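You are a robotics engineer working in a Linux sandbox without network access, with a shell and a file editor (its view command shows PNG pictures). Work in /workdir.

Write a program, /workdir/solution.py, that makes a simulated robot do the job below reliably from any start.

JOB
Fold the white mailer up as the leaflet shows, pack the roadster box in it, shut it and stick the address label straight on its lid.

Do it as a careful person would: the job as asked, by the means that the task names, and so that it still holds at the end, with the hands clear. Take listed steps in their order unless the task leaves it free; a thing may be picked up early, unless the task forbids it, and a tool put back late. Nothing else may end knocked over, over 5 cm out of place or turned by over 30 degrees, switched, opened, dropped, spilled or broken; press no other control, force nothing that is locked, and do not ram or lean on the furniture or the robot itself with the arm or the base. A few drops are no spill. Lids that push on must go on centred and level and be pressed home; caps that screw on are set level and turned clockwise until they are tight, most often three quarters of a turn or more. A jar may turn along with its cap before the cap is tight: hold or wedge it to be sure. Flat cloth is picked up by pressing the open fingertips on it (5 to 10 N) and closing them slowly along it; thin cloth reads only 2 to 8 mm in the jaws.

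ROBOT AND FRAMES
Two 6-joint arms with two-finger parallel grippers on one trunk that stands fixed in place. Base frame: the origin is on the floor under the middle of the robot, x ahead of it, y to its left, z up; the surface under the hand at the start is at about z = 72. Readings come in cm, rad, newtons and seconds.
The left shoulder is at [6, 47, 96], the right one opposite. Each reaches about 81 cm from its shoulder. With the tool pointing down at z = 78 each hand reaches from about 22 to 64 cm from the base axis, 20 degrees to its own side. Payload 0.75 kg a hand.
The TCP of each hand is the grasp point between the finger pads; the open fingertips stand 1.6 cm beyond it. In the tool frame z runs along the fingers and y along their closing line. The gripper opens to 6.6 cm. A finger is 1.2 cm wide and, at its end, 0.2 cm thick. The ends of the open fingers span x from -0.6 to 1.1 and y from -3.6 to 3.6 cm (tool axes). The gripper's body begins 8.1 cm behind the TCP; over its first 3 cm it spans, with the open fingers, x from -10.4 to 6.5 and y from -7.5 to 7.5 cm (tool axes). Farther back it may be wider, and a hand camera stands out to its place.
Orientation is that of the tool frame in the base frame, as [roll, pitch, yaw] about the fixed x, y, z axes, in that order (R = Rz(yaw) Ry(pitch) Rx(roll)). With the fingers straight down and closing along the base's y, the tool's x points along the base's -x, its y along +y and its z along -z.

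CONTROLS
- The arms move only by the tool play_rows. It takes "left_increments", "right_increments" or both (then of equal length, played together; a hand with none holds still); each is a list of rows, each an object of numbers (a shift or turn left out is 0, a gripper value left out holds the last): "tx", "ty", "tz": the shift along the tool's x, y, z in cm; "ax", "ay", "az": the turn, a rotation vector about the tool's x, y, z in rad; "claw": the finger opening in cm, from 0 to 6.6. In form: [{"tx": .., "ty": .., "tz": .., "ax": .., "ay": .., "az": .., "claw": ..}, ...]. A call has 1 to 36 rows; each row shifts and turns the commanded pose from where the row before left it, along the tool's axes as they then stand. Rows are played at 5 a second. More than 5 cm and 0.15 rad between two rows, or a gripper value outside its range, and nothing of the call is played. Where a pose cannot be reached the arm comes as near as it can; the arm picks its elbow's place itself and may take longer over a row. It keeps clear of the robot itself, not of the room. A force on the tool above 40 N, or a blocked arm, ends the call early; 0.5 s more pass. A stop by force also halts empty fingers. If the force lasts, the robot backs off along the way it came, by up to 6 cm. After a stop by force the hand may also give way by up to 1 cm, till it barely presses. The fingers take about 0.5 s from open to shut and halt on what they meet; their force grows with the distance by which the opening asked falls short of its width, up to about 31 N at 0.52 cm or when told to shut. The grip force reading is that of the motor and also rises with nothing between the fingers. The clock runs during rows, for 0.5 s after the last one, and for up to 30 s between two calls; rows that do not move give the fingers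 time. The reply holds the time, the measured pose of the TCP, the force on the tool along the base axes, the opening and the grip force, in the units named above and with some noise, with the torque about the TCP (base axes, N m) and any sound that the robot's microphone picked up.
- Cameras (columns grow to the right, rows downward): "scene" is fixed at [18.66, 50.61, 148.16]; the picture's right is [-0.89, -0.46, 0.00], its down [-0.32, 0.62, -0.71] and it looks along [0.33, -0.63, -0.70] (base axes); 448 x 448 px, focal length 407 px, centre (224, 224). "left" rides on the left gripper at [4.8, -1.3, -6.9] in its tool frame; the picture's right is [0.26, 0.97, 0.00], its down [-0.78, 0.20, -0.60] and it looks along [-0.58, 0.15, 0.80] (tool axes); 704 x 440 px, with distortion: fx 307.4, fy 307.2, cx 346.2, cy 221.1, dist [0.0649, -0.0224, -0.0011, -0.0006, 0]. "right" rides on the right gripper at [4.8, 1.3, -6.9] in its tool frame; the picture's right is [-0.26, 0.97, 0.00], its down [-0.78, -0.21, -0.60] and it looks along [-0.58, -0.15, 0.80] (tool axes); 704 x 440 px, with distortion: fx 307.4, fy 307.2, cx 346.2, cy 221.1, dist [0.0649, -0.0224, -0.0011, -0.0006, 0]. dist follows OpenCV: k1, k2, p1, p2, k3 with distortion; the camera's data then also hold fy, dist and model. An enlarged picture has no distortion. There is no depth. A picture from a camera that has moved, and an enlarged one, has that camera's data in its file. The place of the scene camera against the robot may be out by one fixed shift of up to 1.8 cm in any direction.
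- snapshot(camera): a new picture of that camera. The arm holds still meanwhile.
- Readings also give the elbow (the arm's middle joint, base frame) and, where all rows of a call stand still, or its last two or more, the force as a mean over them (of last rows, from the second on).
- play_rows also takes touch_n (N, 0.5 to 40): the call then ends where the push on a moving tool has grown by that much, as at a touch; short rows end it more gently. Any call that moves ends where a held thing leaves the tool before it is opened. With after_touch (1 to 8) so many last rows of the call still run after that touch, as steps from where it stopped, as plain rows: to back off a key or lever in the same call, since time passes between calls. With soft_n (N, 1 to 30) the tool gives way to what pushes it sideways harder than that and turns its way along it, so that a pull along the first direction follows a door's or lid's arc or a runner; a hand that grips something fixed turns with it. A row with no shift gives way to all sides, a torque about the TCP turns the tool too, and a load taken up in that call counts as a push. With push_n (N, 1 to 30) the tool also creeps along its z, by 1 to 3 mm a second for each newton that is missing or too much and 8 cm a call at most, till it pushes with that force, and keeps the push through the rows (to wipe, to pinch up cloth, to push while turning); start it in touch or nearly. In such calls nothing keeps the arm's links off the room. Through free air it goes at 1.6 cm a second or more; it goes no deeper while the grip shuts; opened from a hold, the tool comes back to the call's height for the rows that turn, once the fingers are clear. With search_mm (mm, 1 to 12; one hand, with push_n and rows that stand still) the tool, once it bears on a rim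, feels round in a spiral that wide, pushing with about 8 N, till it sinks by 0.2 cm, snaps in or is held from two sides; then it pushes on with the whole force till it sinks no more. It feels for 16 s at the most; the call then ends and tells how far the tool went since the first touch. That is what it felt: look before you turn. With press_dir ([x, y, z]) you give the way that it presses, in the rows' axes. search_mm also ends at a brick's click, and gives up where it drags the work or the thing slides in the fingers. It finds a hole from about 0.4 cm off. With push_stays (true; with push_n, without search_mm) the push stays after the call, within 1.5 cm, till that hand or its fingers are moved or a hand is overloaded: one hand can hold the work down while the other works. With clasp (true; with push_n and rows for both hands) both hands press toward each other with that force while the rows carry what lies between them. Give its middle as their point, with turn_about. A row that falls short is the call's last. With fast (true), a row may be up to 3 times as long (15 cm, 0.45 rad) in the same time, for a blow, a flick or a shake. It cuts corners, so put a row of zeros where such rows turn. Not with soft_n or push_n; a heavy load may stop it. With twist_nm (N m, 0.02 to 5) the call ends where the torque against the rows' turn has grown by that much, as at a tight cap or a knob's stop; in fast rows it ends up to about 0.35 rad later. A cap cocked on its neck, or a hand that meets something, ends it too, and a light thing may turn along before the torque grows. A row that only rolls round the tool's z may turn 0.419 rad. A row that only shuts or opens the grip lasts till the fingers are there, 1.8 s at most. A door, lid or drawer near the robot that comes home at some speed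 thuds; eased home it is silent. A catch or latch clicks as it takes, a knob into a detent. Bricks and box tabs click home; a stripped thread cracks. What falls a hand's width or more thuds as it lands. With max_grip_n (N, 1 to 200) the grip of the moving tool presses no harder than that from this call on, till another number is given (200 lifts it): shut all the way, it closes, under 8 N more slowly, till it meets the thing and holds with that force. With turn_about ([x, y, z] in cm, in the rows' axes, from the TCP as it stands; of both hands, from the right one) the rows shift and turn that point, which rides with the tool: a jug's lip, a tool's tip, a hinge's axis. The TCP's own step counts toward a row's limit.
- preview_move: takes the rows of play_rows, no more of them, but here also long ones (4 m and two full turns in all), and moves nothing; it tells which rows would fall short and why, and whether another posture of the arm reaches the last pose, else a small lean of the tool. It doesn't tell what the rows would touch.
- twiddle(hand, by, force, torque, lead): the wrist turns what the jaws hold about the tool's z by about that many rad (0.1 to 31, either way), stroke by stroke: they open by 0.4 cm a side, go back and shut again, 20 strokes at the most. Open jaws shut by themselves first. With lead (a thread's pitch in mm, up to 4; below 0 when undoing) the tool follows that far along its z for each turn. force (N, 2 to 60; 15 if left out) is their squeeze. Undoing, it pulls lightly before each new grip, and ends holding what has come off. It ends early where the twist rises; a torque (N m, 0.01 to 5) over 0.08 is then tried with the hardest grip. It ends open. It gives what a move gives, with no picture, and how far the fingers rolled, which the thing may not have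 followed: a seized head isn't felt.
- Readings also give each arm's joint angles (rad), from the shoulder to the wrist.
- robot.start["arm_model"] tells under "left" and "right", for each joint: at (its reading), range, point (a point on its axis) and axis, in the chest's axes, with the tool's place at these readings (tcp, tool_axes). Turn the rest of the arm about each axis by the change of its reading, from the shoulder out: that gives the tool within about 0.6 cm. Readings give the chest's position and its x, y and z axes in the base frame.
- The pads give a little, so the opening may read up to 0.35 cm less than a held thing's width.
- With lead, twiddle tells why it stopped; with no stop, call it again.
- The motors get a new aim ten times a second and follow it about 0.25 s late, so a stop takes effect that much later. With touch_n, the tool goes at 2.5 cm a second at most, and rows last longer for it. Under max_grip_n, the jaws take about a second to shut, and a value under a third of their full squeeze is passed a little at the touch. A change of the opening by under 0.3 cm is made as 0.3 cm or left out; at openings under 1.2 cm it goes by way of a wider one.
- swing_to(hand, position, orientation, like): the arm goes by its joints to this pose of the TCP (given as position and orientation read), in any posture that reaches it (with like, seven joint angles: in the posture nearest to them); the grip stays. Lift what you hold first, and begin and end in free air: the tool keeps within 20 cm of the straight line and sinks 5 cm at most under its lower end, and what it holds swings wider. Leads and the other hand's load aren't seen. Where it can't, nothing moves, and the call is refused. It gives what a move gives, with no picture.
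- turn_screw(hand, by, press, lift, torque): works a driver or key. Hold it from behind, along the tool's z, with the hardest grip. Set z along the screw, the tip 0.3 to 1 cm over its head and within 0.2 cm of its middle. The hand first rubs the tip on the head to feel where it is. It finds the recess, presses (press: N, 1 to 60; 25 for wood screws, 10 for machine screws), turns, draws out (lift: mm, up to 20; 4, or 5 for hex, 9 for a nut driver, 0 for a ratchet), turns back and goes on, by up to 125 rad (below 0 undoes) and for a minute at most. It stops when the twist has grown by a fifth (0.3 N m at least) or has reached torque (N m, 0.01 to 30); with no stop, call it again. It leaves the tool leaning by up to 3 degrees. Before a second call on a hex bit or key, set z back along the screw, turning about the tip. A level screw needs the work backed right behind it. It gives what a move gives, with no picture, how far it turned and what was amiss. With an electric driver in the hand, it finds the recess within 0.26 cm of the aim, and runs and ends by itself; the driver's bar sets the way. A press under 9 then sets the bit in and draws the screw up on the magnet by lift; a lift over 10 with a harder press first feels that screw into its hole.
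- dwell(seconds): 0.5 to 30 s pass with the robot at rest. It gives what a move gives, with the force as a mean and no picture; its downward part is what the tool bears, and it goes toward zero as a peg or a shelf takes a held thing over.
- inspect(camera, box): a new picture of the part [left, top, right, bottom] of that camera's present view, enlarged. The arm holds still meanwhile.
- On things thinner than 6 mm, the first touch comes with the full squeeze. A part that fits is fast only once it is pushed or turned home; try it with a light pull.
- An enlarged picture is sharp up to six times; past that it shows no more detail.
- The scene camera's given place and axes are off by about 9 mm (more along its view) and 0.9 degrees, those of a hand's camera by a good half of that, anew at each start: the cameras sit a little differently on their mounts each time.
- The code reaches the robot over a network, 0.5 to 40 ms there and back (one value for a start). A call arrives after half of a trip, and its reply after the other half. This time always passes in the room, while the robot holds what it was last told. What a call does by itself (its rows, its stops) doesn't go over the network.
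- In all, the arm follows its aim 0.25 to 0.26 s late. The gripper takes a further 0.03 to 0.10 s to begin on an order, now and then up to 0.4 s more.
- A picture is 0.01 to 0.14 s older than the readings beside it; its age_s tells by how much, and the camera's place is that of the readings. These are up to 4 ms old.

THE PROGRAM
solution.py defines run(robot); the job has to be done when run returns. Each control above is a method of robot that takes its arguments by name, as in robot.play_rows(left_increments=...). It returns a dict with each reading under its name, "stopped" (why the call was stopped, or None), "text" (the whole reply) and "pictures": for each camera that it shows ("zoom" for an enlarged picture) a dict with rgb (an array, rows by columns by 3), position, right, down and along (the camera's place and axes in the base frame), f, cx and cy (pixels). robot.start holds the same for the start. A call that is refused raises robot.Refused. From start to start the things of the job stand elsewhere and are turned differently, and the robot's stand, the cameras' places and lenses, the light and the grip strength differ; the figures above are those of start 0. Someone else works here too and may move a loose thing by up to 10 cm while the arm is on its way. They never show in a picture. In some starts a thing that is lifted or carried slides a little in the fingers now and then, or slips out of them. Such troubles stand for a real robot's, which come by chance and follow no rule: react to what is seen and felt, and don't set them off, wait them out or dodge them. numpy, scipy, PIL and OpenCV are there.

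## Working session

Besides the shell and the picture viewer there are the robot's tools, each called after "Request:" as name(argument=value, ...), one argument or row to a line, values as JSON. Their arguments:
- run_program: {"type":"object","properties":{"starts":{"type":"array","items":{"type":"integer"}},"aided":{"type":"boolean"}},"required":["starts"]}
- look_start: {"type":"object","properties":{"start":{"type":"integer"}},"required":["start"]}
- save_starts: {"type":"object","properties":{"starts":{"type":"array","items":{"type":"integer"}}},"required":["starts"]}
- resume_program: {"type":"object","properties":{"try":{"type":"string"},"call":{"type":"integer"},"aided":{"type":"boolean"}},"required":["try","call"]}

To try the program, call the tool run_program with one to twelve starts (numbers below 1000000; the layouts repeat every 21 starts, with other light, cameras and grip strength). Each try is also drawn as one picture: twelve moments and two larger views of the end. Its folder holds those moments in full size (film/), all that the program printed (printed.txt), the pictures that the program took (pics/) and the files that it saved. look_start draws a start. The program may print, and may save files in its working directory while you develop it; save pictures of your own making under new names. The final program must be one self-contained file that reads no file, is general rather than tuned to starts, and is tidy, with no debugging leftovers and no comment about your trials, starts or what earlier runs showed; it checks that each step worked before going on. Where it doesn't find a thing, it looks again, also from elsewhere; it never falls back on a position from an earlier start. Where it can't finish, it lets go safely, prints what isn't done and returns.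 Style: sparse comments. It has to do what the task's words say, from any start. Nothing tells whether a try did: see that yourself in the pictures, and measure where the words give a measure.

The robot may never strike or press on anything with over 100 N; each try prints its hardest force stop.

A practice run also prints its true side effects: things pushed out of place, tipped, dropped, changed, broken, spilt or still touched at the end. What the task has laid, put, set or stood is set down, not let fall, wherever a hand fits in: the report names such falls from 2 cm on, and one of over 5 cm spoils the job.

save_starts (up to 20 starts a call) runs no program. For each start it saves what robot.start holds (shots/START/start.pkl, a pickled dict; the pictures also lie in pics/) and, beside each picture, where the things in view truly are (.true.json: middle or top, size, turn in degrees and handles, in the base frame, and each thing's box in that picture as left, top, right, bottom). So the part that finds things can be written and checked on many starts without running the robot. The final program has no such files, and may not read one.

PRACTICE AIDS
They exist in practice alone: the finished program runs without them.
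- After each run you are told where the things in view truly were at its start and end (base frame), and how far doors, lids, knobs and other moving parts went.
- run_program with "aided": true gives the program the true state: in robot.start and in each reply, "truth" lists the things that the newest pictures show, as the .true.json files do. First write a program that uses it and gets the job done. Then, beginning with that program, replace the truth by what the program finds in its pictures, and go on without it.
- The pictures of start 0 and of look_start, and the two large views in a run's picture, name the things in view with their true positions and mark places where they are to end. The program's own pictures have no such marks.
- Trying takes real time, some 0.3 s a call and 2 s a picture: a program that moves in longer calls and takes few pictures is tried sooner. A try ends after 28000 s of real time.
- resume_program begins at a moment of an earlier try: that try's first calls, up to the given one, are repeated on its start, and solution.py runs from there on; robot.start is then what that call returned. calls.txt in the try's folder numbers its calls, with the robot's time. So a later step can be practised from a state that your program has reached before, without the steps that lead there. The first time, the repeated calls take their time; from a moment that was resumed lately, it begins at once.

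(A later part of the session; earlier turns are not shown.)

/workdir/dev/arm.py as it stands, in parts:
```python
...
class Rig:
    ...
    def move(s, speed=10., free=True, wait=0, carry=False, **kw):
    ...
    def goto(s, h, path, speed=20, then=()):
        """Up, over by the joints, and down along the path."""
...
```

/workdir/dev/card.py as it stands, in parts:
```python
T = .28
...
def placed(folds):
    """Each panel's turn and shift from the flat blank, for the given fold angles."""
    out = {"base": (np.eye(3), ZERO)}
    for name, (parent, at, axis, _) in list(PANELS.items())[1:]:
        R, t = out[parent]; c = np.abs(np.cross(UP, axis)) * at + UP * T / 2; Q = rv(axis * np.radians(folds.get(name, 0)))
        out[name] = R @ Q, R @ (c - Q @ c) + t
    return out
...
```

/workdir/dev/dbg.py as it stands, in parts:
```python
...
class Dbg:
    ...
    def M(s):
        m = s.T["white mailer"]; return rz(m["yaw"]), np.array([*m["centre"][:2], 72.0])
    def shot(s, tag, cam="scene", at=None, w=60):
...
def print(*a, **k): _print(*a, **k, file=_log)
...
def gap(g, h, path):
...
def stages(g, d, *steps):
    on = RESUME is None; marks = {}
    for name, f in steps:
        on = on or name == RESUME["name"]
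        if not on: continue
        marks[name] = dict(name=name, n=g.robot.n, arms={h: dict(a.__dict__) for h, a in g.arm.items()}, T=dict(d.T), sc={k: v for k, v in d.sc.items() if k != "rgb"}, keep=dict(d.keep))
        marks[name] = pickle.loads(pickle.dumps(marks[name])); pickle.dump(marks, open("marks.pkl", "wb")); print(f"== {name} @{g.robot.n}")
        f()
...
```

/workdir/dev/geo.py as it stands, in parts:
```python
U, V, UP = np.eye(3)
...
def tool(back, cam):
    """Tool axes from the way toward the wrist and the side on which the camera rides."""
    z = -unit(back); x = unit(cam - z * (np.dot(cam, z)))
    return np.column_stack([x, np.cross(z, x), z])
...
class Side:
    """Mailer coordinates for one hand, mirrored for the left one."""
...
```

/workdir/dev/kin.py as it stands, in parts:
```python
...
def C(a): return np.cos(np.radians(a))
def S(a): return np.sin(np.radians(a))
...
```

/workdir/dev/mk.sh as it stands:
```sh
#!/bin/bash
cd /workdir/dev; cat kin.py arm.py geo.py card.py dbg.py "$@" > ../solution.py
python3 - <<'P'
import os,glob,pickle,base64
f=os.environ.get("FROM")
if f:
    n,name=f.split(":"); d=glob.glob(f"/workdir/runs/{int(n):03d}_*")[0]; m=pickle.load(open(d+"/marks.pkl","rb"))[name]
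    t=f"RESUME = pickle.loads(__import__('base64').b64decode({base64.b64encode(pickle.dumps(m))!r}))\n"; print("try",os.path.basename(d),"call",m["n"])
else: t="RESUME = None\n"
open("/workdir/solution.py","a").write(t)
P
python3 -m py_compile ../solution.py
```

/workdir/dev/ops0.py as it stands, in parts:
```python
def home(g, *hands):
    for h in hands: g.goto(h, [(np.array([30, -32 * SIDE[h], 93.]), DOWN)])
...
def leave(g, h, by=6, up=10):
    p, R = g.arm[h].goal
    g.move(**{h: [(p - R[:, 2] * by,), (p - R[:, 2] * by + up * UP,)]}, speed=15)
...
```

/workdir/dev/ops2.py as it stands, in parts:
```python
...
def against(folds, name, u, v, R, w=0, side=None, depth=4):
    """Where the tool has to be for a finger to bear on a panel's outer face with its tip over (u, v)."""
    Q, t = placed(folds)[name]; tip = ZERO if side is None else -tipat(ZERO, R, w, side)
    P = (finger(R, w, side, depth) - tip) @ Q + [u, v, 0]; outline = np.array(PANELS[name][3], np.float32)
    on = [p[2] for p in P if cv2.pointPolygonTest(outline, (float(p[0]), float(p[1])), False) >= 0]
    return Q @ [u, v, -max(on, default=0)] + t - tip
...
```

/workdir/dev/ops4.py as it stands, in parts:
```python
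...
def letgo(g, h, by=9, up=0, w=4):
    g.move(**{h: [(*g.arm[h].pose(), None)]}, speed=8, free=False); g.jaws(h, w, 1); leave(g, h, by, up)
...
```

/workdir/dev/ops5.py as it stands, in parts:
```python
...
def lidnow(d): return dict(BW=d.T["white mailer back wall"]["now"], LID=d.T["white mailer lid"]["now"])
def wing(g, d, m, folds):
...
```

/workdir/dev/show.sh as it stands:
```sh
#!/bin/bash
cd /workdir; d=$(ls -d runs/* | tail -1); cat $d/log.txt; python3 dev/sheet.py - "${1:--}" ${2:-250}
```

```bash
cd /workdir/dev; cat ops3.py ops4.py ops5.py e6.py e11.py e15.py e16.py e14.py off.py sheet.py
```

```text
def backpose(m, a, w, out=0, u=7.2, r=3.0, by=60):
    rad = np.array([0, C(a), S(a)]); R = tool(S(by) * U + C(by) * rad, -rad)
    return m(np.array([u, 5.26, .14]) + r * rad - R[:, 2] * out, R, w)
def holdback(g, d, m, a, to=None):
    h = m.h
    path = [backpose(m, a, 4, 9), backpose(m, a, 4)]
    g.goto(h, path, speed=8); print(gap(g, h, path)); d.shot("around", cam=h)
    shut(g, h, backpose(m, a, 0)); d.at(h)
    g.move(**{h: [backpose(m, 91, 0)]}, speed=4, free=False)
    if to: g.move(**{h: [backpose(Side(to, m.sign), 91, 0)]}, speed=5, free=False)
def earpose(m, sv, e, a=90, rho=3.3, back=0, r=1.7):
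    name = "RBE" if sv > 0 else "RFE"; wall = "BW" if sv > 0 else "FW"
    R = lean(52, np.interp(e, [0, 130], [12, -15] if sv > 0 else [3, 0]))
    return m(against({wall: a, name: e}, name, 8.5 + rho, sv * (5.26 + r), R) - R[:, 2] * back, R, 0)
def ear(g, d, m, sv, a0=90, dwell=6):
    h = m.h; at = lambda e, a, *x: earpose(m, sv, e, max(a, a0), *x)
    path = [at(-15, 74, 3.5), at(10, 82), at(35, 84), at(60, 84), at(80, 84), at(100, 84), at(120, 84), at(132, 84), at(143, 84)]
    g.goto(h, [at(-15, 74, 3.8, 5)], then=path); print(gap(g, h, path))
    g.move(**{h: path[:1]}, speed=10)
    g.move(**{h: path[1:]}, speed=6, free=False)
    d.at(h); d.shot("ear", w=70)
    g.took(g.robot.dwell(seconds=dwell))
    g.move(**{h: [at(125, 84), at(100, 84), at(65, 82), at(62, 82, 3.3, 5)]}, speed=8, free=False)
def crease(g, d, m):
    h = m.h; R = tool([.15, -.1, 1], -U)
    def at(a, F=ZERO): return m(against(dict(FW=a), "FW", 5, -9.2, R), R, 0, F)
    g.goto(h, [m([5, -8.5, 7], R, 0)]); g.move(**{h: [at(70)]})
    g.move(**{h: [at(a, 4 * np.array([0, S(a), C(a)])) for a in (90, 105, 120, 133)] + [at(147, np.array([0, 6, -22]))]}, speed=5, free=False, wait=3); d.at(h); d.shot("over", cam=h)
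    g.move(**{h: [at(a) for a in (140, 125, 110, 90, 75)]}, speed=8, free=False); leave(g, h, 6, 0)
def sweep(g, d, m, o):
    h = m.h; R = lean(50, 0)
    def at(a, top, rho=3.2): return m(against(flap(a, top), "RIW", 14.31 + rho, 0, R), R, 0)
    path = [at(18, 28), at(30, 40), at(50, 40, 3), at(75, 36, 3), at(88, 40, 3), at(90, 60, 3), at(90, 85, 3)]
    g.goto(h, [m([23, 0, 4], R, 0)], then=path); print(gap(g, h, [m([19, 0, 1.3], R, 0)] + path))
    p, Q = g.arm[o.h].pose(); tipped = turned(p, Q, m([-8.83, 0, 0])[0], m(-V)[0] - m(ZERO)[0], 6.5 * m.sign)
    g.move(**{h: [m([21, 0, 1.3])], o.h: [tipped]}, speed=6, free=False)
    g.move(**{h: [m([18, 0, 1.3])]}, speed=6, free=False)
    g.move(**{h: [at(9, 14)] * 2, o.h: [(p, Q), (p, Q, None, -20 * UP)]}, speed=5, free=False); d.at(h); d.at(o.h); d.shot("under", at=m([8, 0, 3])[0], w=60)
    for x in (path[:2], path[2:5], path[5:]): g.move(**{h: x}, speed=6, free=False); d.at(h); d.shot("sweep", at=m([8, 0, 3])[0], w=50)
    g.move(**{h: [at(80, 55, 3), at(55, 45, 3), at(35, 35, 3)]}, speed=12, free=False); leave(g, h, 4, 0); d.shot("rest", at=m([8, 0, 3])[0], w=50)
def roll(g, d, m, v=-.6):
    h = m.h; arm = g.arm[h]
    def tilt(by): return tool([S(by), -.12, C(by)], V)
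    def at(a, top, by, w=5, rho=3.0):
        R = tilt(by)
        return m(against(flap(a, top), "RIW", 14.31 + rho, v, R, w, -U, 2), R, w)
    over = [[at(60, 50, 10), at(84, 60, 8), at(90, 72, 6), at(91, 95, 3)], [at(91, 115, 2, 4.4), at(91, 135, 1, 3.4)], [at(91, 150, 1, 2.7)], [at(90, 165, 0, 1.9)]]
    g.jaws(h, 5, 1, max_grip_n=200); g.goto(h, [at(25, 40, 10)], then=sum(over, [])); print(gap(g, h, sum(over, [])))
    g.move(**{h: sum(over, [])}, speed=5, free=False); d.at(h)
def tabpos(d, side="right"):
    a, b, c = [d.T[f"white mailer {side} " + n]["now"] for n in ("outer wall", "wall top", "inner wall")]
    p = spot(dict(ROW=a, RWT=b, RIW=c), "RIW", 14.31 + 4.75, 0, .14); return f"OW {a:.1f} WT {b:.1f} IW {c:.1f} sum {a + b + c:.1f} bead u {p[0]:.3f} low {p[2] - .15:.3f}"
def seat(g, d, m, o, v=-.6):
    h = m.h; R = tool([-.05, -.12, 1], V); P = g.arm[o.h].pose()
    def push(N, F, z, w): return m([8.06 + w / 2, v, z], R, w, N * U - F * UP), (*P, None, m(ZERO, f=-N * U - 12 * UP)[3])
    g.move(**{h: [m([8.22, v, 2.6], R, 1.5)]}, speed=3, free=False, wait=1)
    a, b = zip(push(9, 3, 2.6, 1.8), push(13, 10, 2.2, 2.2), push(13, 12, 1.4, 2.2))
    g.move(**{h: a, o.h: b}, speed=2, free=False, wait=3); d.at(h); d.note(g.robot.snapshot(camera="scene")); print(tabpos(d, h))
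    g.move(**{h: [push(4, 4, 1.4, 2.2)[0], m([8.5, v, 1.6], R, 3.5), m([8.5, v, 7], R, 3.5)], o.h: [push(4, 4, 1.4, 2.2)[1], (*P, None, -15 * UP)]}, speed=15, free=False, wait=1)
    g.jaws(h, 0, 1)
def click(g, d, m, v=-.6):
    h = m.h; R = tool([0, -.12, 1], V)
    g.move(**{h: [m([8.35, v, 5.3], R, 0, -5 * UP)]}, speed=8, free=False)
    g.move(**{h: [m([8.35, v, 5.2], R, 0, -28 * UP)]}, speed=4, free=False, wait=6); d.at(h)
    g.move(**{h: [m([8.35, v, 9], R)]}, speed=10, free=False); d.shot("click", w=70); print(tabpos(d, h))
def sidepose(m, w, out=0):
    R = tool([0, -S(35), C(35)], -V); return m(np.array([8.49, 0, 2.2]) - R[:, 2] * out, R, w)
def holdside(g, d, m):
    h = m.h; path = [sidepose(m, 4, 7), sidepose(m, 4)]
    g.goto(h, path, speed=8); print(gap(g, h, path))
    g.move(**{h: [sidepose(m, 0)]}, speed=3, free=False, wait=4); d.at(h)
def letgo(g, h, by=9, up=0, w=4):
    g.move(**{h: [(*g.arm[h].pose(), None)]}, speed=8, free=False); g.jaws(h, w, 1); leave(g, h, by, up)
def roll(g, d, m, o, v=-.6):
    h = m.h; P = g.arm[o.h].pose()
    def at(a, top, wall, rho, w, by=0, N=0, F=0):
        R = tool([S(by), -.12, C(by)], V)
        return m(against(dict(ROW=a, RWT=top, RIW=wall), "RIW", 14.31 + rho, v, R, w, -U, 1.5), R, w, N * U - F * UP), (*P, None, m(ZERO, f=-N * U - 15 * UP)[3])
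    over = [at(60, 35, 15, 3.4, 6.2, 10), at(84, 42, 18, 3.7, 6.2, 8), at(90, 50, 22, 3.8, 6.2, 6), at(91, 66, 29, 3.9, 6.2, 3), at(91, 78, 38, 3.9, 5.8, 2), at(91, 82, 53, 3.8, 5, 1), at(91, 85, 64, 3.7, 4, 0, 3, -1)]
    home = [at(90, 78, 87, 3.7, 3, 0, 6, -2), at(90, 70, 110, 3.7, 2.4, 0, 10, -1)]
    down = [at(90, 70, 110, 3.7, 2.4, 0, 13, 14)]
    def play(path, **kw): a, b = zip(*path); g.move(**{h: a, o.h: b}, free=False, **kw); d.at(h); d.note(g.robot.snapshot(camera="scene")); print(tabpos(d, h))
    path = [x[0] for x in over + home]
    g.goto(h, [at(25, 28, 12, 3.4, 6.2, 10)[0]], then=path); print(gap(g, h, path))
    play(over, speed=5); play(home, speed=3, wait=1); play(down, speed=2, wait=3)
    R = tool([0, -.12, 1], V); ease = at(90, 70, 110, 3.7, 2.4, 0, 4, 4)
    g.move(**{h: [ease[0], m([8.5, v, 1.6], R, 3.5), m([8.5, v, 7], R, 3.5)], o.h: [ease[1], (*P, None, -15 * UP)]}, speed=15, free=False, wait=1)
    g.jaws(h, 0, 1)
def roll(g, d, m, o, v=-.6):
    h = m.h; P = g.arm[o.h].pose(); arm = g.arm[h]
    def at(a, top, wall, rho, w, by=0):
        R = tool([S(by), -.12, C(by)], V)
        return m(against(dict(ROW=a, RWT=top, RIW=wall), "RIW", 14.31 + rho, v, R, w, -U, 1.5), R, w)
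    def look(): d.at(h, g.last[h + "_gripper_force"]); d.note(g.robot.snapshot(camera="scene")); print(tabpos(d, h), d.T["white mailer"]["centre"])
    over = [at(60, 35, 15, 3.4, 6.2, 10), at(84, 42, 18, 3.7, 6.2, 8), at(90, 50, 22, 3.8, 6.2, 6), at(91, 66, 29, 3.9, 6.2, 3), at(91, 84, 32, 3.9, 5.8, 2), at(91, 94, 41, 3.8, 4.6, 1), at(91, 95, 55, 3.7, 3.2)]
    g.goto(h, [at(25, 28, 12, 3.4, 6.2, 10)], then=over); print(gap(g, h, over))
    g.move(**{h: over}, speed=5, free=False); look()
    R = tool([0, -.12, 1], V)
    g.move(**{h: [m([8.95 - w / 2, v, z], R, w) for w, z in ((2.4, 1.6), (1.8, 1.7), (1.3, 1.8))]}, speed=2, free=False, wait=2); look()
    g.move(**{h: [m([8.45, v, 1.8], R, 0)]}, speed=2, free=False, wait=3); look()
    for k in range(3):
        if arm.width < 1: break
        g.move(**{h: [m([8.45, v, 1.8], tool([0, t, 1], V)) for t in (-.3, 0, -.12)]}, speed=5, free=False); look()
    def push(N, F, z, w): return m([8.06 + w / 2, v, z], R, w, N * U - F * UP), (*P, None, m(ZERO, f=-N * U - 15 * UP)[3])
    a, b = zip(push(9, 3, 1.8, 1.5), push(13, 10, 1.6, 2.2), push(13, 14, 1.2, 2.2))
    g.move(**{h: a, o.h: b}, speed=2, free=False, wait=3); look()
    ease = push(4, 4, 1.2, 2.2)
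    g.move(**{h: [ease[0], m([8.5, v, 1.6], R, 3.5), m([8.5, v, 7], R, 3.5)], o.h: [ease[1], (*P, None, -15 * UP)]}, speed=15, free=False, wait=1)
    g.jaws(h, 0, 1); look()
def pack(g, d, m):
    h = m.h; arm = g.arm[h]; b = d.T["roadster box"]; c = np.array([*b["centre"][:2], 73.9]); R = tool(UP, rz(b["yaw"]) @ U)
    if R[0, 0] > 0: R = R @ rz(180)
    Q = tool(UP, U); g.high = 21
    g.goto(h, [(c + 6 * UP, R, 6.6), (c, R)], 10); g.move(**{h: [(c, R, 0)]}, speed=3, free=False, wait=3); d.at(h); d.shot("picked", cam=h)
    g.move(**{h: [(c + 8 * UP, R)]}, carry=True)
    g.goto(h, [m([0, -1.5, 10], Q), m([0, -.7, 6.5], Q)], 8); d.shot("over", cam=h)
    g.move(**{h: [m([0, -.7, 2.2], Q), m([0, -.7, 2.1], Q, None, -3 * UP)]}, speed=5, free=False, wait=1); d.at(h)
    g.jaws(h, 5.1, 2); g.move(**{h: [m([0, -.9, 7], Q), m([0, -3, 12], Q)]}, speed=10, free=False); d.shot("packed", cam=h)
def lidnow(d): return dict(BW=d.T["white mailer back wall"]["now"], LID=d.T["white mailer lid"]["now"])
def wing(g, d, m, folds):
    h = m.h
    def at(e, s=2.9, back=0):
        R = lean(55, np.interp(e, [0, 130], [22, -18]))
        return m(against(folds | dict(RLW=e), "RLW", 7.71 + s, 16.2, R) - R[:, 2] * back, R, 0)
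    path = [at(e) for e in (-18, 10, 35, 60, 80, 100, 120, 132, 143)]
    g.goto(h, [at(-18, 3.2, 5)], then=path); print(gap(g, h, path))
    g.move(**{h: path[:1]}, speed=10)
    g.move(**{h: path[1:5]}, speed=6, free=False); d.at(h); d.shot("wing", w=80)
    g.move(**{h: path[5:]}, speed=6, free=False, wait=5); d.at(h); d.shot("wing", w=80)
    g.move(**{h: [at(125), at(100), at(70), at(62, 2.9, 5)]}, speed=8, free=False); d.shot("rest", w=80)
def tuck(g, d, m, folds):
    h = m.h; arm = g.arm[h]
    def at(a, lid, w, out=0):
        Q, t = placed(folds | dict(LID=lid, TF=a))["TF"]; R = tool(Q @ V, -U)
        return m(Q @ [2, 22.2 + out, .14] + t, R, w)
    l = folds["LID"]; path = [at(a, l - a * .12, 0) for a in (20, 45, 70, 90, 105, 120)]
    g.goto(h, [at(0, l, 4, 5), at(0, l, 4)], 8, then=path); print(gap(g, h, path))
    g.move(**{h: [at(0, l, 0)]}, speed=3, free=False, wait=3); d.at(h)
    g.move(**{h: path}, speed=7, free=False, wait=3); d.at(h); d.shot("tuck", w=90)
    g.move(**{h: [at(100, l - 10, 0), at(68, l - 5, 0)]}, speed=9, free=False); g.jaws(h, 3, 1); leave(g, h, 5, 3); d.shot("rest", w=90)
def go(g, d):
    L = lambda: Side(d.M(), -1); Rr = lambda: Side(d.M(), 1)
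    def a():
        home(g, "left", "right"); d.shot("start")
        hover(g, L(), 0, 0, 35, 0, 6.6); print(g.arm["left"].q)
        rod(g, d, Rr(), L(), -1, 88); d.shot("up", w=90)
    def b():
        front(g, d, Rr(), L(), (rz(-95), np.array([33, -4, 72.]))); home(g, "right"); d.shot("front up")
    def c():
        hover(g, L(), 0, 1.3, 30, 0, 6.6); print(g.arm["left"].q)
        back(g, d, Rr(), L())
    def slide():
        a = g.arm["left"]; p, R = a.goal
        g.move(left=[(p, R, None, -14 * UP), (p + [3, 5.5, 0], rz(4) @ R, None, -14 * UP), (p + [3, 5.5, 0], rz(4) @ R, None, -20 * UP)], speed=4, free=False); d.at("left"); d.shot("slid")
    stages(g, d, ("rod", a), ("pinch", b), ("lid", c), ("lid2", slide), ("lid3", lambda: back2(g, d, Rr(), L())), ("ears", lambda: 0))
def go(g, d):
    L = lambda: Side(d.M(), -1); Rr = lambda: Side(d.M(), 1)
    def ears(): ear(g, d, Rr(), 1); ear(g, d, Rr(), -1, 86)
    stages(g, d, ("ears2", lambda: crease(g, d, Rr())), ("ears3", ears), ("sweep", lambda: sweep(g, d, Rr(), L())), ("roll", lambda: roll(g, d, Rr())), ("left", lambda: 0))
def go(g, d):
    L = lambda: Side(d.M(), -1); Rr = lambda: Side(d.M(), 1)
    def swap(): letgo(g, "left"); d.shot("free", w=80); holdside(g, d, Rr()); bear(g, "right"); d.shot("held", w=80)
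    def ears(): ear(g, d, L(), 1, 86); ear(g, d, L(), -1, 86); d.shot("ears", w=80)
    def rolled(): roll(g, d, L(), Rr()); click(g, d, L())
    stages(g, d, ("top", lambda: click(g, d, Rr())), ("swap", swap), ("ears", ears), ("sweep", lambda: sweep(g, d, L(), Rr())), ("roll", rolled), ("pack", lambda: 0))
def go(g, d):
    L = lambda: Side(d.M(), -1); Rr = lambda: Side(d.M(), 1); g.high = 21
    def packed(): letgo(g, "right", 7); home(g, "right"); pack(g, d, L()); home(g, "left"); d.shot("packed", w=80)
    def left(): holdside(g, d, Rr()); bear(g, "right"); wing(g, d, L(), lidnow(d))
    def right(): letgo(g, "right", 7); home(g, "right"); holdside(g, d, L()); bear(g, "left"); wing(g, d, Rr(), lidnow(d))
    stages(g, d, ("pack", packed), ("left", left), ("right", right), ("tuck", lambda: tuck(g, d, Rr(), lidnow(d))), ("close", lambda: 0))
def go(g, d):
    m = Side(d.M(), 1); h = m.h; R = tool([-.05, -.12, 1], V); o = "left"
    def look(tag): d.note(g.robot.snapshot(camera="scene")); print(tag, tabpos(d), "w", g.arm[h].width, "grip", g.last[h + "_gripper_force"], d.T["white mailer"]["centre"], d.T["white mailer front wall"]["now"], d.T["white mailer back wall"]["now"]); d.at(h)
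    def fin():
        P = g.arm[o].pose()
        g.move(**{h: [m([8.97 - .75, -.6, 2.5], R, 1.5)]}, speed=3, free=False, wait=1); look(1.5)
        def push(N, F, z=2.5, w=2.2, u=8.06): g.move(**{h: [m([u + w / 2, -.6, z], R, w, N * U - F * UP)], o: [(*P, None, m(ZERO, f=-N * U - 12 * UP)[3])]}, speed=2, free=False, wait=3); look((N, F))
        push(8, 8, w=1.8); push(14, 22); push(4, 8)
        g.move(**{h: [m([8.5, -.6, 2.5], R, 3.5), m([8.5, -.6, 7], R, 3.5)], o: [(*P, None, -15 * UP)]}, speed=15, free=False, wait=1)
        g.jaws(h, 0, 1); look("free")
    def top():
        g.move(**{h: [m([8.35, -.6, 5.3], R, 0, -5 * UP)]}, speed=8, free=False, wait=1); look("on")
        for F in (12, 20, 28, 36):
            g.move(**{h: [m([8.35, -.6, 5.2], R, 0, -F * UP)]}, speed=4, free=False, wait=3); look(F)
        d.zoom("tab", "left", [225, 110, 320, 160])
        g.move(**{h: [m([8.35, -.6, 8], R)]}, speed=5, free=False, wait=5); look("off")
        d.zoom("tab", "left", [225, 110, 320, 160])
    stages(g, d, ("roll", lambda: roll(g, d, m)), ("fin", fin), ("top", top))
import os,builtins
os.chdir('/tmp')
for f in "kin arm geo card dbg ops0 ops1 ops2".split(): exec(open(f'/workdir/dev/{f}.py').read())
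print=builtins.print
import sys,glob
from PIL import Image
runs=sorted(glob.glob('/workdir/runs/*'))
d=runs[-1] if len(sys.argv)<2 or sys.argv[1]=='-' else glob.glob(f'/workdir/runs/{int(sys.argv[1]):03d}_*')[0]
fs=sorted(glob.glob(d+'/d[0-9]*.png'))
if len(sys.argv)>2 and sys.argv[2]!='-': fs=[fs[i] for i in eval('list('+sys.argv[2]+')') if i<len(fs)]
H=int(sys.argv[3]) if len(sys.argv)>3 else 300
ims=[Image.open(f) for f in fs]; ims=[i.resize((int(i.width*H/i.height),H),Image.LANCZOS) for i in ims]
x=y=0;pos=[]
for i in ims:
    if x+i.width>1500: x=0;y+=H
    pos.append((x,y));x+=i.width
W=Image.new('RGB',(max(p[0]+i.width for p,i in zip(pos,ims)),y+H))
for p,i in zip(pos,ims): W.paste(i,p)
W.save('/workdir/v/a.png'); print(d,W.size)
```

```bash
cd /workdir; ls runs/002_start8; ls runs/083_start8 runs/083_start8/film | head -70
```

```text
blank.png
calls.txt
feeder.png
film
film.png
grip.png
leaf.png
leaf1.png
leaf2.png
leaf3.png
leaf4.png
pics
printed.txt
solution.py
runs/083_start8:
calls.txt
d000.png
d001.png
d002.png
d003.png
d004.png
d005.png
d006.png
d007.png
d008.png
d009.png
d010.png
d011.png
d012.png
d013.png
data.pkl
film
film.png
log.txt
marks.pkl
pics
printed.txt
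solution.py

runs/083_start8/film:
00_388s.png
01_411s.png
02_411s.png
03_433s.png
04_433s.png
05_457s.png
06_457s.png
07_482s.png
08_482s.png
09_508s.png
10_508s.png
11_521s.png
```

View /workdir/runs/002_start8/leaf3.png

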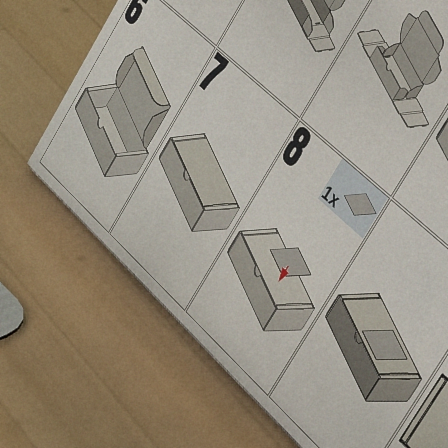

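View /workdir/runs/002_start8/leaf4.png

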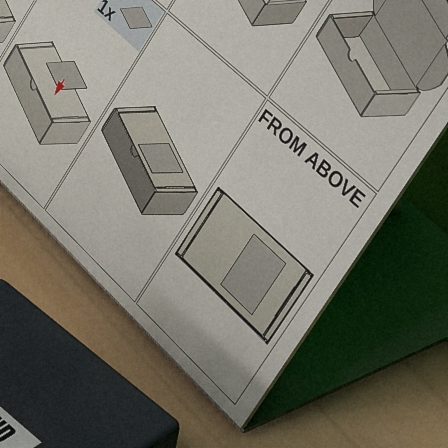

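```bash
cd /workdir; dev/show.sh - 280
```

```text
== pack @265
     l tip [-32.38  16.66   1.73] err [ 0.03 -0.22 -0.17] F [-1.  -5.4  3.4] w 4.3
[0] picked: BW=90 LIW=90 LLW=1 LOW=89 LWT=89 LID=-16 RFE=89 RIW=88 ROW=89 RWT=91 M=[35.5, 0.1, 72.1] -92.0 t0
[1] over: BW=90 FW=89 LIW=90 LLW=1 LOW=89 LWT=89 LID=-16 RFE=89 RIW=88 ROW=89 RWT=91 M=[35.5, 0.1, 72.1] -92.0 t0
     l tip [-0.19 -0.71  1.79] err [-0.19 -0.11 -0.31] F [-4.1 -2.6  4.2] w 4.3
[2] packed: BW=90 FW=89 LIW=90 LLW=1 LWT=89 LID=-17 RFE=89 RIW=88 ROW=89 RWT=91 M=[35.5, 0.1, 72.1] -92.0 t0
[3] packed: LIW=90 LLW=1 LOW=89 LWT=89 LID=-17 RFE=89 RIW=88 ROW=89 RWT=91 M=[35.5, 0.1, 72.1] -92.0 t0
== left @292
stand 3.0 gap 27.6 body z 4.7 feeder 22.9 q4..6 [-1.   0.7  2. ] [-0.9  0.8  2. ]
     r tip [ 8.31 -0.03  2.22] err [-0.18 -0.03  0.02] F [ 5.6 -2.2  3.4] w 0.84
stand 16.6 gap 10.1 body z 9.2 feeder 36.2 q4..6 [ 1.2  0.5 -2.3] [ 2.   1.3 -2.1]
     l tip [-8.99  4.89 11.76] err [-0.24  0.45  0.13] F [ 0.9  5.2 -3.2] w 0.0
[4] wing: BW=91 FW=89 LIW=90 LLW=10 LOW=89 LWT=89 LID=6 RFE=90 RIW=89 ROW=90 RWT=91 M=[35.5, 0.3, 72.4] -91.0 t1
     l tip [-5.61  5.68 11.55] err [-0.26  0.49  0.13] F [-5.2 -2.6  2.5] w 0.0
[5] wing: BW=91 FW=89 LIW=90 LLW=34 LWT=89 LID=10 RFE=90 RIW=89 ROW=90 RWT=92 TF=-1 M=[35.4, 0.3, 72.3] -91.0 t1
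[6] rest: BW=91 FW=89 LLW=16 LOW=89 LWT=89 LID=1 RFE=90 RIW=89 ROW=90 RWT=92 TF=-1 M=[35.3, 0.3, 72.1] -90.0 t0
== right @310
stand 3.2 gap 28.2 body z 4.7 feeder 35.6 q4..6 [-0.9  0.7  1.9] [-0.8  0.8  2. ]
     l tip [-8.28  0.08  2.28] err [0.21 0.08 0.08] F [-4.5 -2.6  1.9] w 0.84
stand 13.2 gap 8.3 body z 10.1 feeder 9.9 q4..6 [ 1.1  0.5 -2.5] [ 2.2  1.1 -2.1]
     r tip [ 9.41  3.21 11.13] err [0.69 1.08 0.18] F [ 1.8  9.7 -0.5] w 0.0
[7] wing: BW=91 FW=90 LIW=91 LLW=16 LOW=90 LWT=90 LID=10 RFE=89 RIW=89 RLW=24 ROW=89 RWT=90 M=[35.2, 0.1, 72.3] -91.0 t1
     r tip [ 6.59  4.55 11.47] err [1.11 1.65 0.49] F [17.3  0.4  9.2] w 0.0
[8] wing: BW=92 FW=90 LIW=90 LLW=15 LOW=90 LWT=90 LID=10 RIW=89 RLW=43 ROW=89 RWT=90 TF=-4 M=[35.3, 0.3, 72.6] -90.0 t3
[9] rest: BW=91 FW=90 LBE=90 LIW=90 LLW=15 LOW=90 LWT=90 LID=2 RIW=89 RLW=20 ROW=89 RWT=90 M=[34.6, 0.2, 72.1] -94.0 t0
== tuck @335
stand -1.8 gap 0.1 body z 3.4 feeder 26.6 q4..6 [ 1.2 -1.7 -0.3] [ 2.8 -1.1  1. ]
     r tip [ 2.08  4.5  16.88] err [ 0.08  0.09 -0.17] F [-3.4  1.1  7.7] w 0.17
  ! 342 right hand out of reach, approached as far as the arm can: row 19 (row 19: the arm would meet the robot's body; short by 0.4 cm and 0.07 rad)
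     r tip [ 1.94  4.42 15.23] err [-0.06 -0.77  0.97] F [ 6.5 -2.2  5.1] w 0.17
[10] tuck: BW=90 FW=90 LBE=89 LIW=90 LLW=15 LOW=90 LWT=90 LID=-4 RIW=89 RLW=20 RWT=90 TF=94 M=[34.8, 0.2, 72.1] -92.0 t0
STOPPED the right hand did not get there 
     l tip [-8.54  0.14  2.18] err [-0.14 -0.14 -0.1 ] F [ 0.7 -0.3 17.2] w 0.84
     r tip [ 1.56  0.81 23.01] err [-0.41  2.07  2.14] F [ 0.8 -0.4 -2.6] w 2.97
[11] stop: BW=90 FW=90 LBE=89 LIW=90 LLW=15 LOW=90 LWT=90 RIW=89 RLW=20 RWT=90 TF=48 M=[34.9, 0.2, 72.2] -92.0 t0
[12] stop: BW=90 FW=90 LBE=89 LFE=89 LIW=90 LLW=15 LOW=90 LWT=90 RIW=89 RLW=20 TF=48 M=[34.9, 0.2, 72.2] -92.0 t0
[13] stop: BW=90 FW=90 LBE=89 LFE=89 LIW=90 LLW=15 LOW=90 LWT=90 RIW=89 RLW=20 TF=48 M=[34.9, 0.2, 72.2] -92.0 t0
/workdir/runs/083_start8 (1400, 1120)
```

View /workdir/v/a.png

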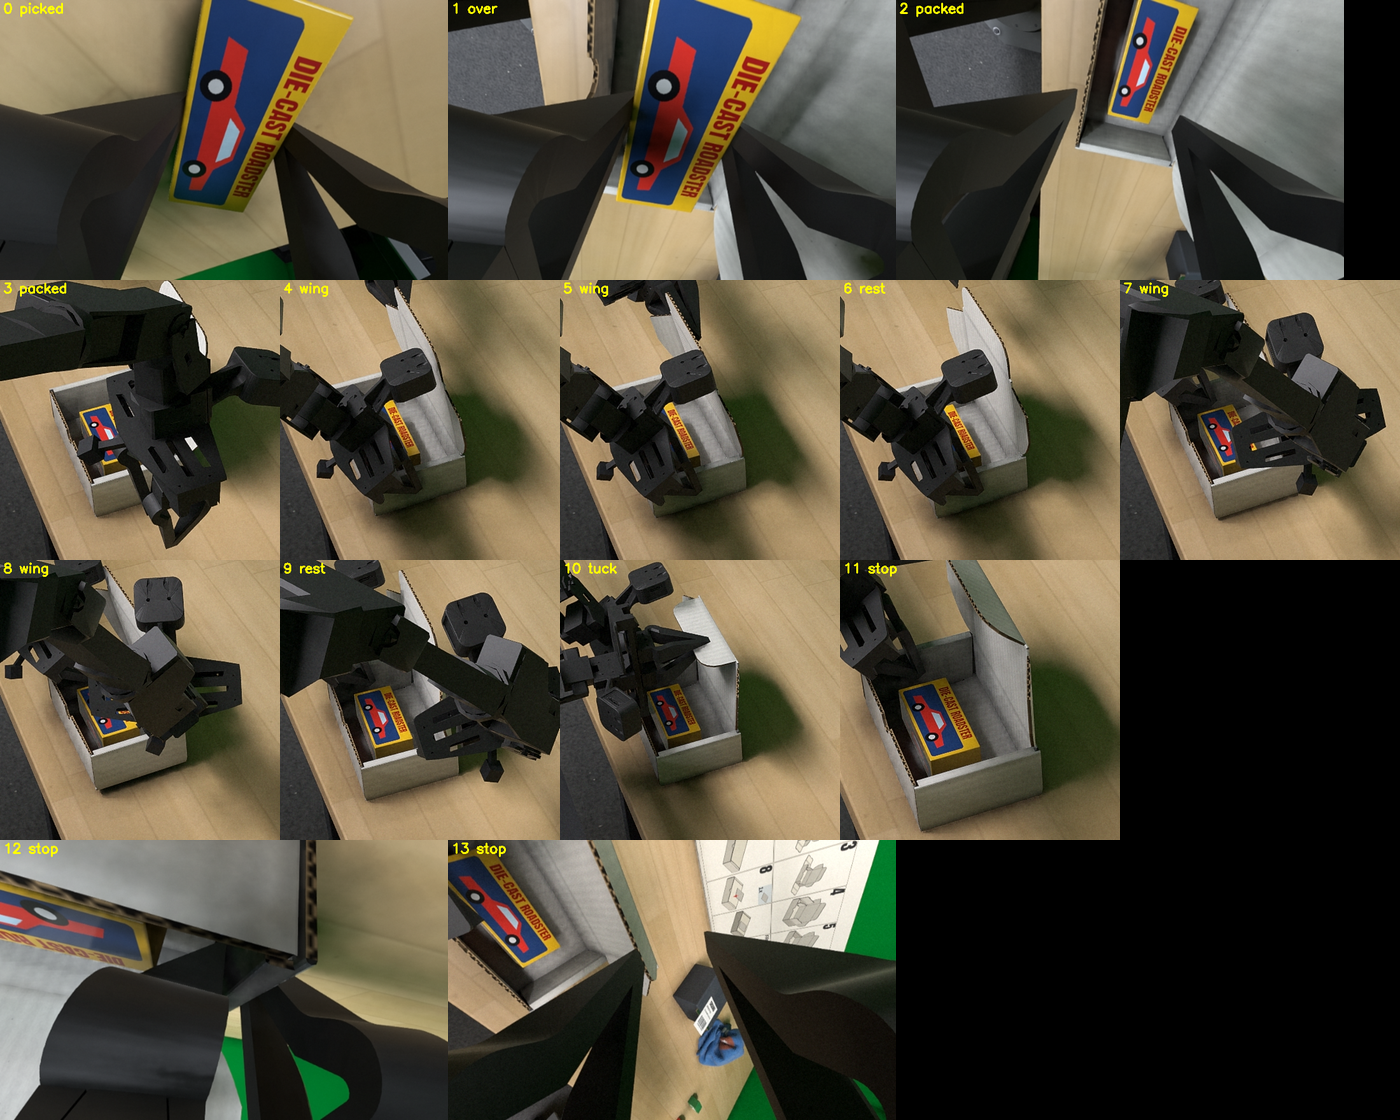

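```bash
cd /workdir/dev; cat >> ops5.py <<'E'
def flappose(m, folds, w, out=0, by=30, F=0):
    Q, t = placed(folds)["TF"]; R = tool(C(by) * Q @ V + S(by) * U, -U)
    return m(Q @ [3.5, 22.2, .14] + t - R[:, 2] * out, R, w, -F * placed(folds)["LID"][0] @ V)
def holdflap(g, d, m, folds, lid=-12):
    h = m.h; then = [flappose(m, folds | dict(LID=lid, TF=a), 0) for a in (0, 30, 60, 95)]
    g.goto(h, [flappose(m, folds, 4, 5), flappose(m, folds, 4)], 8, then=then); print(gap(g, h, then))
    g.move(**{h: [flappose(m, folds, 0)]}, speed=3, free=False, wait=3); d.at(h)
    folds = folds | dict(LID=lid, TF=0)
    g.move(**{h: [flappose(m, folds, 0, F=12)]}, speed=4, free=False); d.at(h)
    return folds
def tuck(g, d, m, folds):
    h = m.h
    at = lambda a, w=0: flappose(m, folds | dict(TF=a), w, F=10 if w == 0 else 0)
    path = [at(a) for a in (20, 45, 70, 90, 105)]; print(gap(g, h, path))
    g.move(**{h: path}, speed=7, free=False, wait=3); d.at(h); d.shot("tuck", w=90)
    g.move(**{h: [at(80), at(60)]}, speed=9, free=False); letgo(g, h, 6, 3, 3); d.shot("rest", w=90)
E
cat > e17.py <<'E'
def go(g, d):
    L = lambda: Side(d.M(), -1); Rr = lambda: Side(d.M(), 1); g.high = 21
    def left(): f = holdflap(g, d, Rr(), lidnow(d)); wing(g, d, L(), f); letgo(g, "right", 6, 0, 3); home(g, "right"); d.shot("left", w=80)
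    def right(): d.keep["f"] = f = holdflap(g, d, L(), lidnow(d)); wing(g, d, Rr(), f); home(g, "right")
    stages(g, d, ("left", left), ("right", right), ("tuck", lambda: tuck(g, d, L(), d.keep["f"])), ("close", lambda: 0))
E
cd ..; FROM=83:left dev/mk.sh ops0.py ops1.py ops2.py ops3.py ops4.py ops5.py e17.py
```

```text
try 083_start8 call 292
```

Request:
resume_program(
  try="083_start8",
  call=292,
  aided=true,
)

```text
start 8: the program ran to its end; ended at 514 s after 54 calls; force stops 0; side effects: parcel flap is still touched; picture: runs/084_start8/film.png
truly, at the start (base frame, cm): white mailer middle [37.9, -1.5, 72.1], turned -85.0 degrees; roadster box middle [53.6, 31.9, 73.7], turned 41.0 degrees; white mailer inside top [38.3, -1.5, 72.3], turned -85.0 degrees; address label middle [52.9, -34.6, 79.5], turned -79.0 degrees; white mailer left outer wall middle [36.9, 9.7, 72.1], turned to -0.0 degrees (shut 90.0, open 0.0); white mailer left wall top middle [36.6, 12.4, 72.1], turned to 0.0 degrees (shut 90.0, open 0.0); white mailer left front ear middle [29.4, 8.5, 72.1], turned to -0.0 degrees (shut 90.0, open 0.0); white mailer left inner wall middle [36.4, 15.1, 72.1], turned to 0.0 degrees (shut 90.0, open 0.0); white mailer left back ear middle [44.4, 9.9, 72.1], turned to 0.0 degrees (shut 90.0, open 0.0); white mailer right front ear middle [31.3, -12.9, 72.1], turned to -0.0 degrees (shut 90.0, open 0.0); white mailer front wall middle [30.3, -2.2, 72.1], turned to 0.0 degrees (shut 90.0, open 0.0); white mailer right outer wall middle [38.9, -12.7, 72.1], turned to -0.0 degrees (shut 90.0, open 0.0); white mailer right wall top middle [39.1, -15.4, 72.1], turned to 0.0 degrees (shut 90.0, open 0.0); white mailer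 right inner wall middle [39.4, -18.1, 72.1], turned to 0.0 degrees (shut 90.0, open 0.0); white mailer back wall middle [45.5, -0.8, 72.1], turned to -0.0 degrees (shut 90.0, open 0.0); white mailer left lid wing middle [52.2, 9.2, 72.1], turned to 0.0 degrees (shut 90.0, open 0.0)
truly, at the end (base frame, cm): white mailer middle [32.5, -2.4, 72.2], turned -83.0 degrees; roadster box middle [31.7, -2.5, 74.1], turned -83.0 degrees; white mailer inside top [32.9, -2.4, 72.3], turned -83.0 degrees; address label middle [52.9, -34.6, 79.5], turned -79.0 degrees; white mailer tuck flap middle [44.0, -1.1, 87.5], turned to -4.4 degrees (shut 90.0, open 0.0); white mailer left lid wing middle [38.0, 6.4, 82.3], turned to 74.9 degrees (shut 90.0, open 0.0); white mailer lid middle [40.3, -1.5, 81.4], turned to -28.8 degrees (shut 90.0, open 0.0); white mailer right lid wing middle [39.9, -9.8, 82.3], turned to 74.3 degrees (shut 90.0, open 0.0); white mailer back wall middle [37.8, -1.8, 74.6], turned to 89.5 degrees (shut 90.0, open 0.0); white mailer left back ear middle [34.5, 6.4, 74.5], turned to 89.4 degrees (shut 90.0, open 0.0); white mailer left wall top middle [31.5, 6.0, 77.0], turned to 89.0 degrees (shut 90.0, open 0.0); white mailer left inner wall middle [31.5, 5.6, 74.7], turned to 90.2 degrees (shut 90.0, open 0.0); white mailer left outer wall middle [31.5, 6.4, 74.6], turned to 89.4 degrees (shut 90.0, open 0.0); white mailer right wall top middle [33.6, -10.9, 77.0], turned to 90.8 degrees (shut 90.0, open 0.0); white mailer right outer wall middle [33.6, -11.2, 74.6], turned to 89.4 degrees (shut 90.0, open 0.0); white mailer front wall middle [27.3, -3.1, 74.6], turned to 89.5 degrees (shut 90.0, open 0.0)
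truly, parts that move: white mailer left outer wall turns from 90 (shut) to 0 (open) degrees: -0 at the start, -0 to 89.4 on the way, 89.4 at the end; white mailer left wall top turns from 90 (shut) to 0 (open) degrees: 0 at the start, 0 to 89 on the way, 89 at the end; white mailer left front ear turns from 90 (shut) to 0 (open) degrees: -0 at the start, -0 to -0 on the way, -0 at the end; white mailer left inner wall turns from 90 (shut) to 0 (open) degrees: 0 at the start, 0 to 90.2 on the way, 90.2 at the end; white mailer left back ear turns from 90 (shut) to 0 (open) degrees: 0 at the start, 0 to 89.4 on the way, 89.4 at the end; white mailer right front ear turns from 90 (shut) to 0 (open) degrees: -0 at the start, -0 to 89.5 on the way, 89.4 at the end; white mailer front wall turns from 90 (shut) to 0 (open) degrees: 0 at the start, 0 to 89.5 on the way, 89.5 at the end; white mailer right outer wall turns from 90 (shut) to 0 (open) degrees: -0 at the start, -0 to 90 on the way, 89.4 at the end
```

```bash
cd /workdir; dev/show.sh - 280
```

```text
== left @292
stand 11.6 gap 26.9 body z 8.4 feeder 17.0 q4..6 [ 0.2 -1.1  1. ] [1.2 1.1 2.2]
     r tip [ 3.42  8.84 16.51] err [-0.08 -0.01 -0.02] F [0.2 1.  4.4] w 0.17
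     r tip [ 3.59  7.56 16.79] err [ 0.09 -0.22 -0.02] F [-7.6  8.1  6.5] w 0.17
stand 15.7 gap 10.2 body z 9.6 feeder 36.4 q4..6 [ 1.2  0.5 -2.4] [ 2.   1.3 -2.1]
     l tip [-9.14  4.32 11.4 ] err [-0.4   0.49 -0.12] F [-1.   6.1 -4. ] w 0.0
[0] wing: BW=91 LBE=89 LIW=90 LLW=43 LOW=89 LWT=89 LID=-16 RBE=89 RIW=88 RWT=91 TF=4 M=[34.8, -0.8, 72.1] -89.0 t0
     l tip [-6.17  5.34 11.31] err [ 0.14 -0.15 -0.07] F [-4.6 -4.6  2.8] w 0.0
[1] wing: BW=90 FW=89 LBE=89 LIW=90 LLW=142 LOW=89 LWT=89 LID=-16 RBE=89 RWT=91 TF=5 M=[34.7, -0.8, 72.2] -90.0 t0
[2] rest: BW=90 LBE=89 LIW=90 LLW=75 LOW=89 LWT=89 LID=-16 RBE=89 RIW=88 RWT=91 TF=5 M=[34.7, -0.8, 72.1] -90.0 t0
[3] left: BW=90 FW=89 LIW=90 LLW=75 LOW=89 LWT=89 LID=-16 RBE=89 RIW=88 RWT=91 TF=1 M=[34.8, -0.8, 72.1] -89.0 t0
== right @316
stand 10.9 gap 26.1 body z 8.4 feeder 34.0 q4..6 [ 0.4 -1.1  1. ] [1.3 1.1 2.1]
     l tip [-3.51  8.49 16.6 ] err [-0.01  0.   -0.03] F [-2.3 -2.3  1.8] w 0.17
     l tip [-3.65  7.5  16.82] err [-0.15 -0.16 -0.02] F [5.6 7.9 6.3] w 0.17
stand 14.7 gap 10.1 body z 9.6 feeder 8.4 q4..6 [ 1.1  0.5 -2.4] [ 2.   1.2 -2.1]
     r tip [ 9.24  4.26 11.37] err [ 0.5   0.51 -0.14] F [ 1.4  6.7 -0.4] w 0.0
[4] wing: BW=91 LBE=89 LLW=75 LWT=89 LID=-15 RBE=89 RFE=89 RIW=88 RLW=49 ROW=89 RWT=91 TF=2 M=[34.2, -0.3, 72.1] -91.0 t0
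     r tip [ 6.08  4.95 11.19] err [ 0.08 -0.24 -0.19] F [ 4.5 -3.4  2.1] w 0.0
[5] wing: BW=90 FW=89 LLW=75 LWT=89 LID=-16 RBE=89 RFE=89 RIW=88 RLW=140 ROW=89 RWT=91 TF=4 M=[34.0, -0.3, 72.2] -90.0 t0
[6] rest: BW=90 LBE=89 LLW=75 LWT=89 LID=-16 RBE=89 RFE=89 RIW=88 RLW=74 ROW=89 RWT=91 TF=4 M=[34.0, -0.3, 72.1] -90.0 t0
== tuck @337
stand -0.2 gap 26.5 body z 6.7 feeder 34.8 q4..6 [-0.3 -1.3  1.3] [1.  0.7 2.7]
  ! 338 left hand out of reach, approached as far as the arm can: row 11 (row 11: joint 6 at its end (1 is at the shoulder); short by 1.7 cm and 0.07 rad)
     l tip [-3.55  5.83 16.57] err [-0.05  0.54  1.79] F [3.  2.6 4.6] w 0.21
[7] tuck: BW=90 FW=90 LIW=90 LLW=75 LOW=89 LWT=89 LID=-10 RBE=89 RIW=88 RLW=74 RWT=91 TF=46 M=[34.3, -0.2, 72.1] -91.0 t0
  ! 341 left hand out of reach, approached as far as the arm can: row 9 (row 9: joint 2 at its end (1 is at the shoulder); short by 0.6 cm and 0.07 rad)
  ! 343 left hand out of reach, approached as far as the arm can: row 1 (row 1: joint 2 at its end (1 is at the shoulder); short by 3.1 cm and 0.017 rad)
STOPPED the left hand did not get there 
     l tip [-3.15  9.86 15.27] err [ 4.25  0.98 -9.81] F [ 0.6 -1.2  0.6] w 2.97
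     r tip [31.81 -3.75 20.83] err [-0.06 -0.01 -0.17] F [0.6 0.5 0.9] w 0.0
[8] stop: BW=90 LBE=89 LIW=90 LLW=75 LOW=89 LWT=89 LID=-28 RBE=89 RIW=88 RLW=74 RWT=91 TF=-4 M=[32.5, -2.4, 72.2] -83.0 t1
[9] stop: BW=90 LBE=89 LIW=90 LLW=75 LOW=89 LWT=89 LID=-28 RIW=88 RLW=74 ROW=89 RWT=91 TF=-4 M=[32.5, -2.4, 72.2] -83.0 t1
[10] stop: BW=90 FW=90 LBE=89 LIW=90 LLW=75 LOW=89 LWT=89 LID=-29 RLW=74 ROW=89 RWT=91 TF=-4 M=[32.5, -2.4, 72.2] -83.0 t0
/workdir/runs/084_start8 (1400, 840)
```

```bash
cd /workdir/dev; cat >> ops5.py <<'E'
def flappose(m, folds, w, out=0, by=30, F=0):
    Q, t = placed(folds)["TF"]; R = tool(C(by) * Q @ V + S(by) * U, -U)
    return m(Q @ [4, 22.2, .14] + t - R[:, 2] * out, R, w, -F * placed(folds)["LID"][0] @ V)
def holdflap(g, d, m, folds, by=30, lid=0):
    h = m.h; then = [flappose(m, folds | dict(LID=lid - a * .12, TF=a), 0, 0, by) for a in (0, 15, 30, 45, 60, 80, 100)][:1 if by > 20 else 9]
    first = flappose(m, folds, 4, 0, by); R = then[0][1]
    g.goto(h, [(first[0] - 5 * R[:, 2], R, 4), (first[0], R)], 8, then=then); print(gap(g, h, then))
    g.move(**{h: [(first[0], R, 0)]}, speed=3, free=False, wait=3); d.at(h)
    g.move(**{h: [(first[0], R, 0, -12 * UP), flappose(m, folds | dict(LID=lid, TF=0), 0, 0, by, 12)]}, speed=4, free=False); d.at(h)
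    return folds | dict(LID=lid, TF=0)
def tuck(g, d, m, folds):
    h = m.h
    at = lambda a, w=0: flappose(m, folds | dict(LID=-a * .12, TF=a), w, 0, 6, 10)
    path = [at(a) for a in (15, 30, 45, 60, 80, 100)]; print(gap(g, h, path))
    g.move(**{h: path}, speed=7, free=False, wait=3); d.at(h); d.shot("tuck", w=90)
    g.move(**{h: [at(80), at(60)]}, speed=9, free=False); letgo(g, h, 6, 3, 3); d.shot("rest", w=90)
def close(g, d, m, folds):
    h = m.h
    def at(lid, tf, back=0):
        by = np.interp(lid, [0, 70], [0, 32]); R = tool([0, -S(by), C(by)], -U)
        return m(against(folds | dict(LID=lid, TF=tf), "TF", 1, 22.5, R, depth=1) - R[:, 2] * back, R, 0)
    l, a = folds["LID"], folds["TF"]
    path = [at(l, a), at(l + 6, 75), at(12, 90), at(25, 98), at(40, 104), at(52, 108), at(62, 110), at(68, 110), at(74, 106)]
    g.goto(h, [at(l, a - 12, 3)], then=path); print(gap(g, h, path))
    for x in path: g.move(**{h: [x]}, speed=5, free=False); d.at(h); d.shot("close", w=80)
    leave(g, h, 4, 3); d.shot("left", w=80)
E
cat > e17.py <<'E'
def go(g, d):
    L = lambda: Side(d.M(), -1); Rr = lambda: Side(d.M(), 1); g.high = 21
    def left(): f = holdflap(g, d, Rr(), lidnow(d), 30, 6); wing(g, d, L(), f); letgo(g, "right", 6, 0, 3); home(g, "right"); d.shot("left", w=80)
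    def right(): d.keep["f"] = f = holdflap(g, d, L(), lidnow(d), 6); wing(g, d, Rr(), f); home(g, "right")
    stages(g, d, ("left", left), ("right", right), ("tuck", lambda: tuck(g, d, L(), d.keep["f"])), ("close", lambda: close(g, d, L(), lidnow(d) | dict(TF=d.T["white mailer tuck flap"]["now"]))), ("end", lambda: 0))
E
sed -i 's/free=False, wait=5); d.at(h); d.shot("wing", w=80)/free=False, wait=5); d.at(h); g.took(g.robot.dwell(seconds=10))/; s/free=False); d.at(h); d.shot("wing", w=80)/free=False)/' ops5.py
cd ..; FROM=83:left dev/mk.sh ops0.py ops1.py ops2.py ops3.py ops4.py ops5.py e17.py
```

```text
try 083_start8 call 292
```

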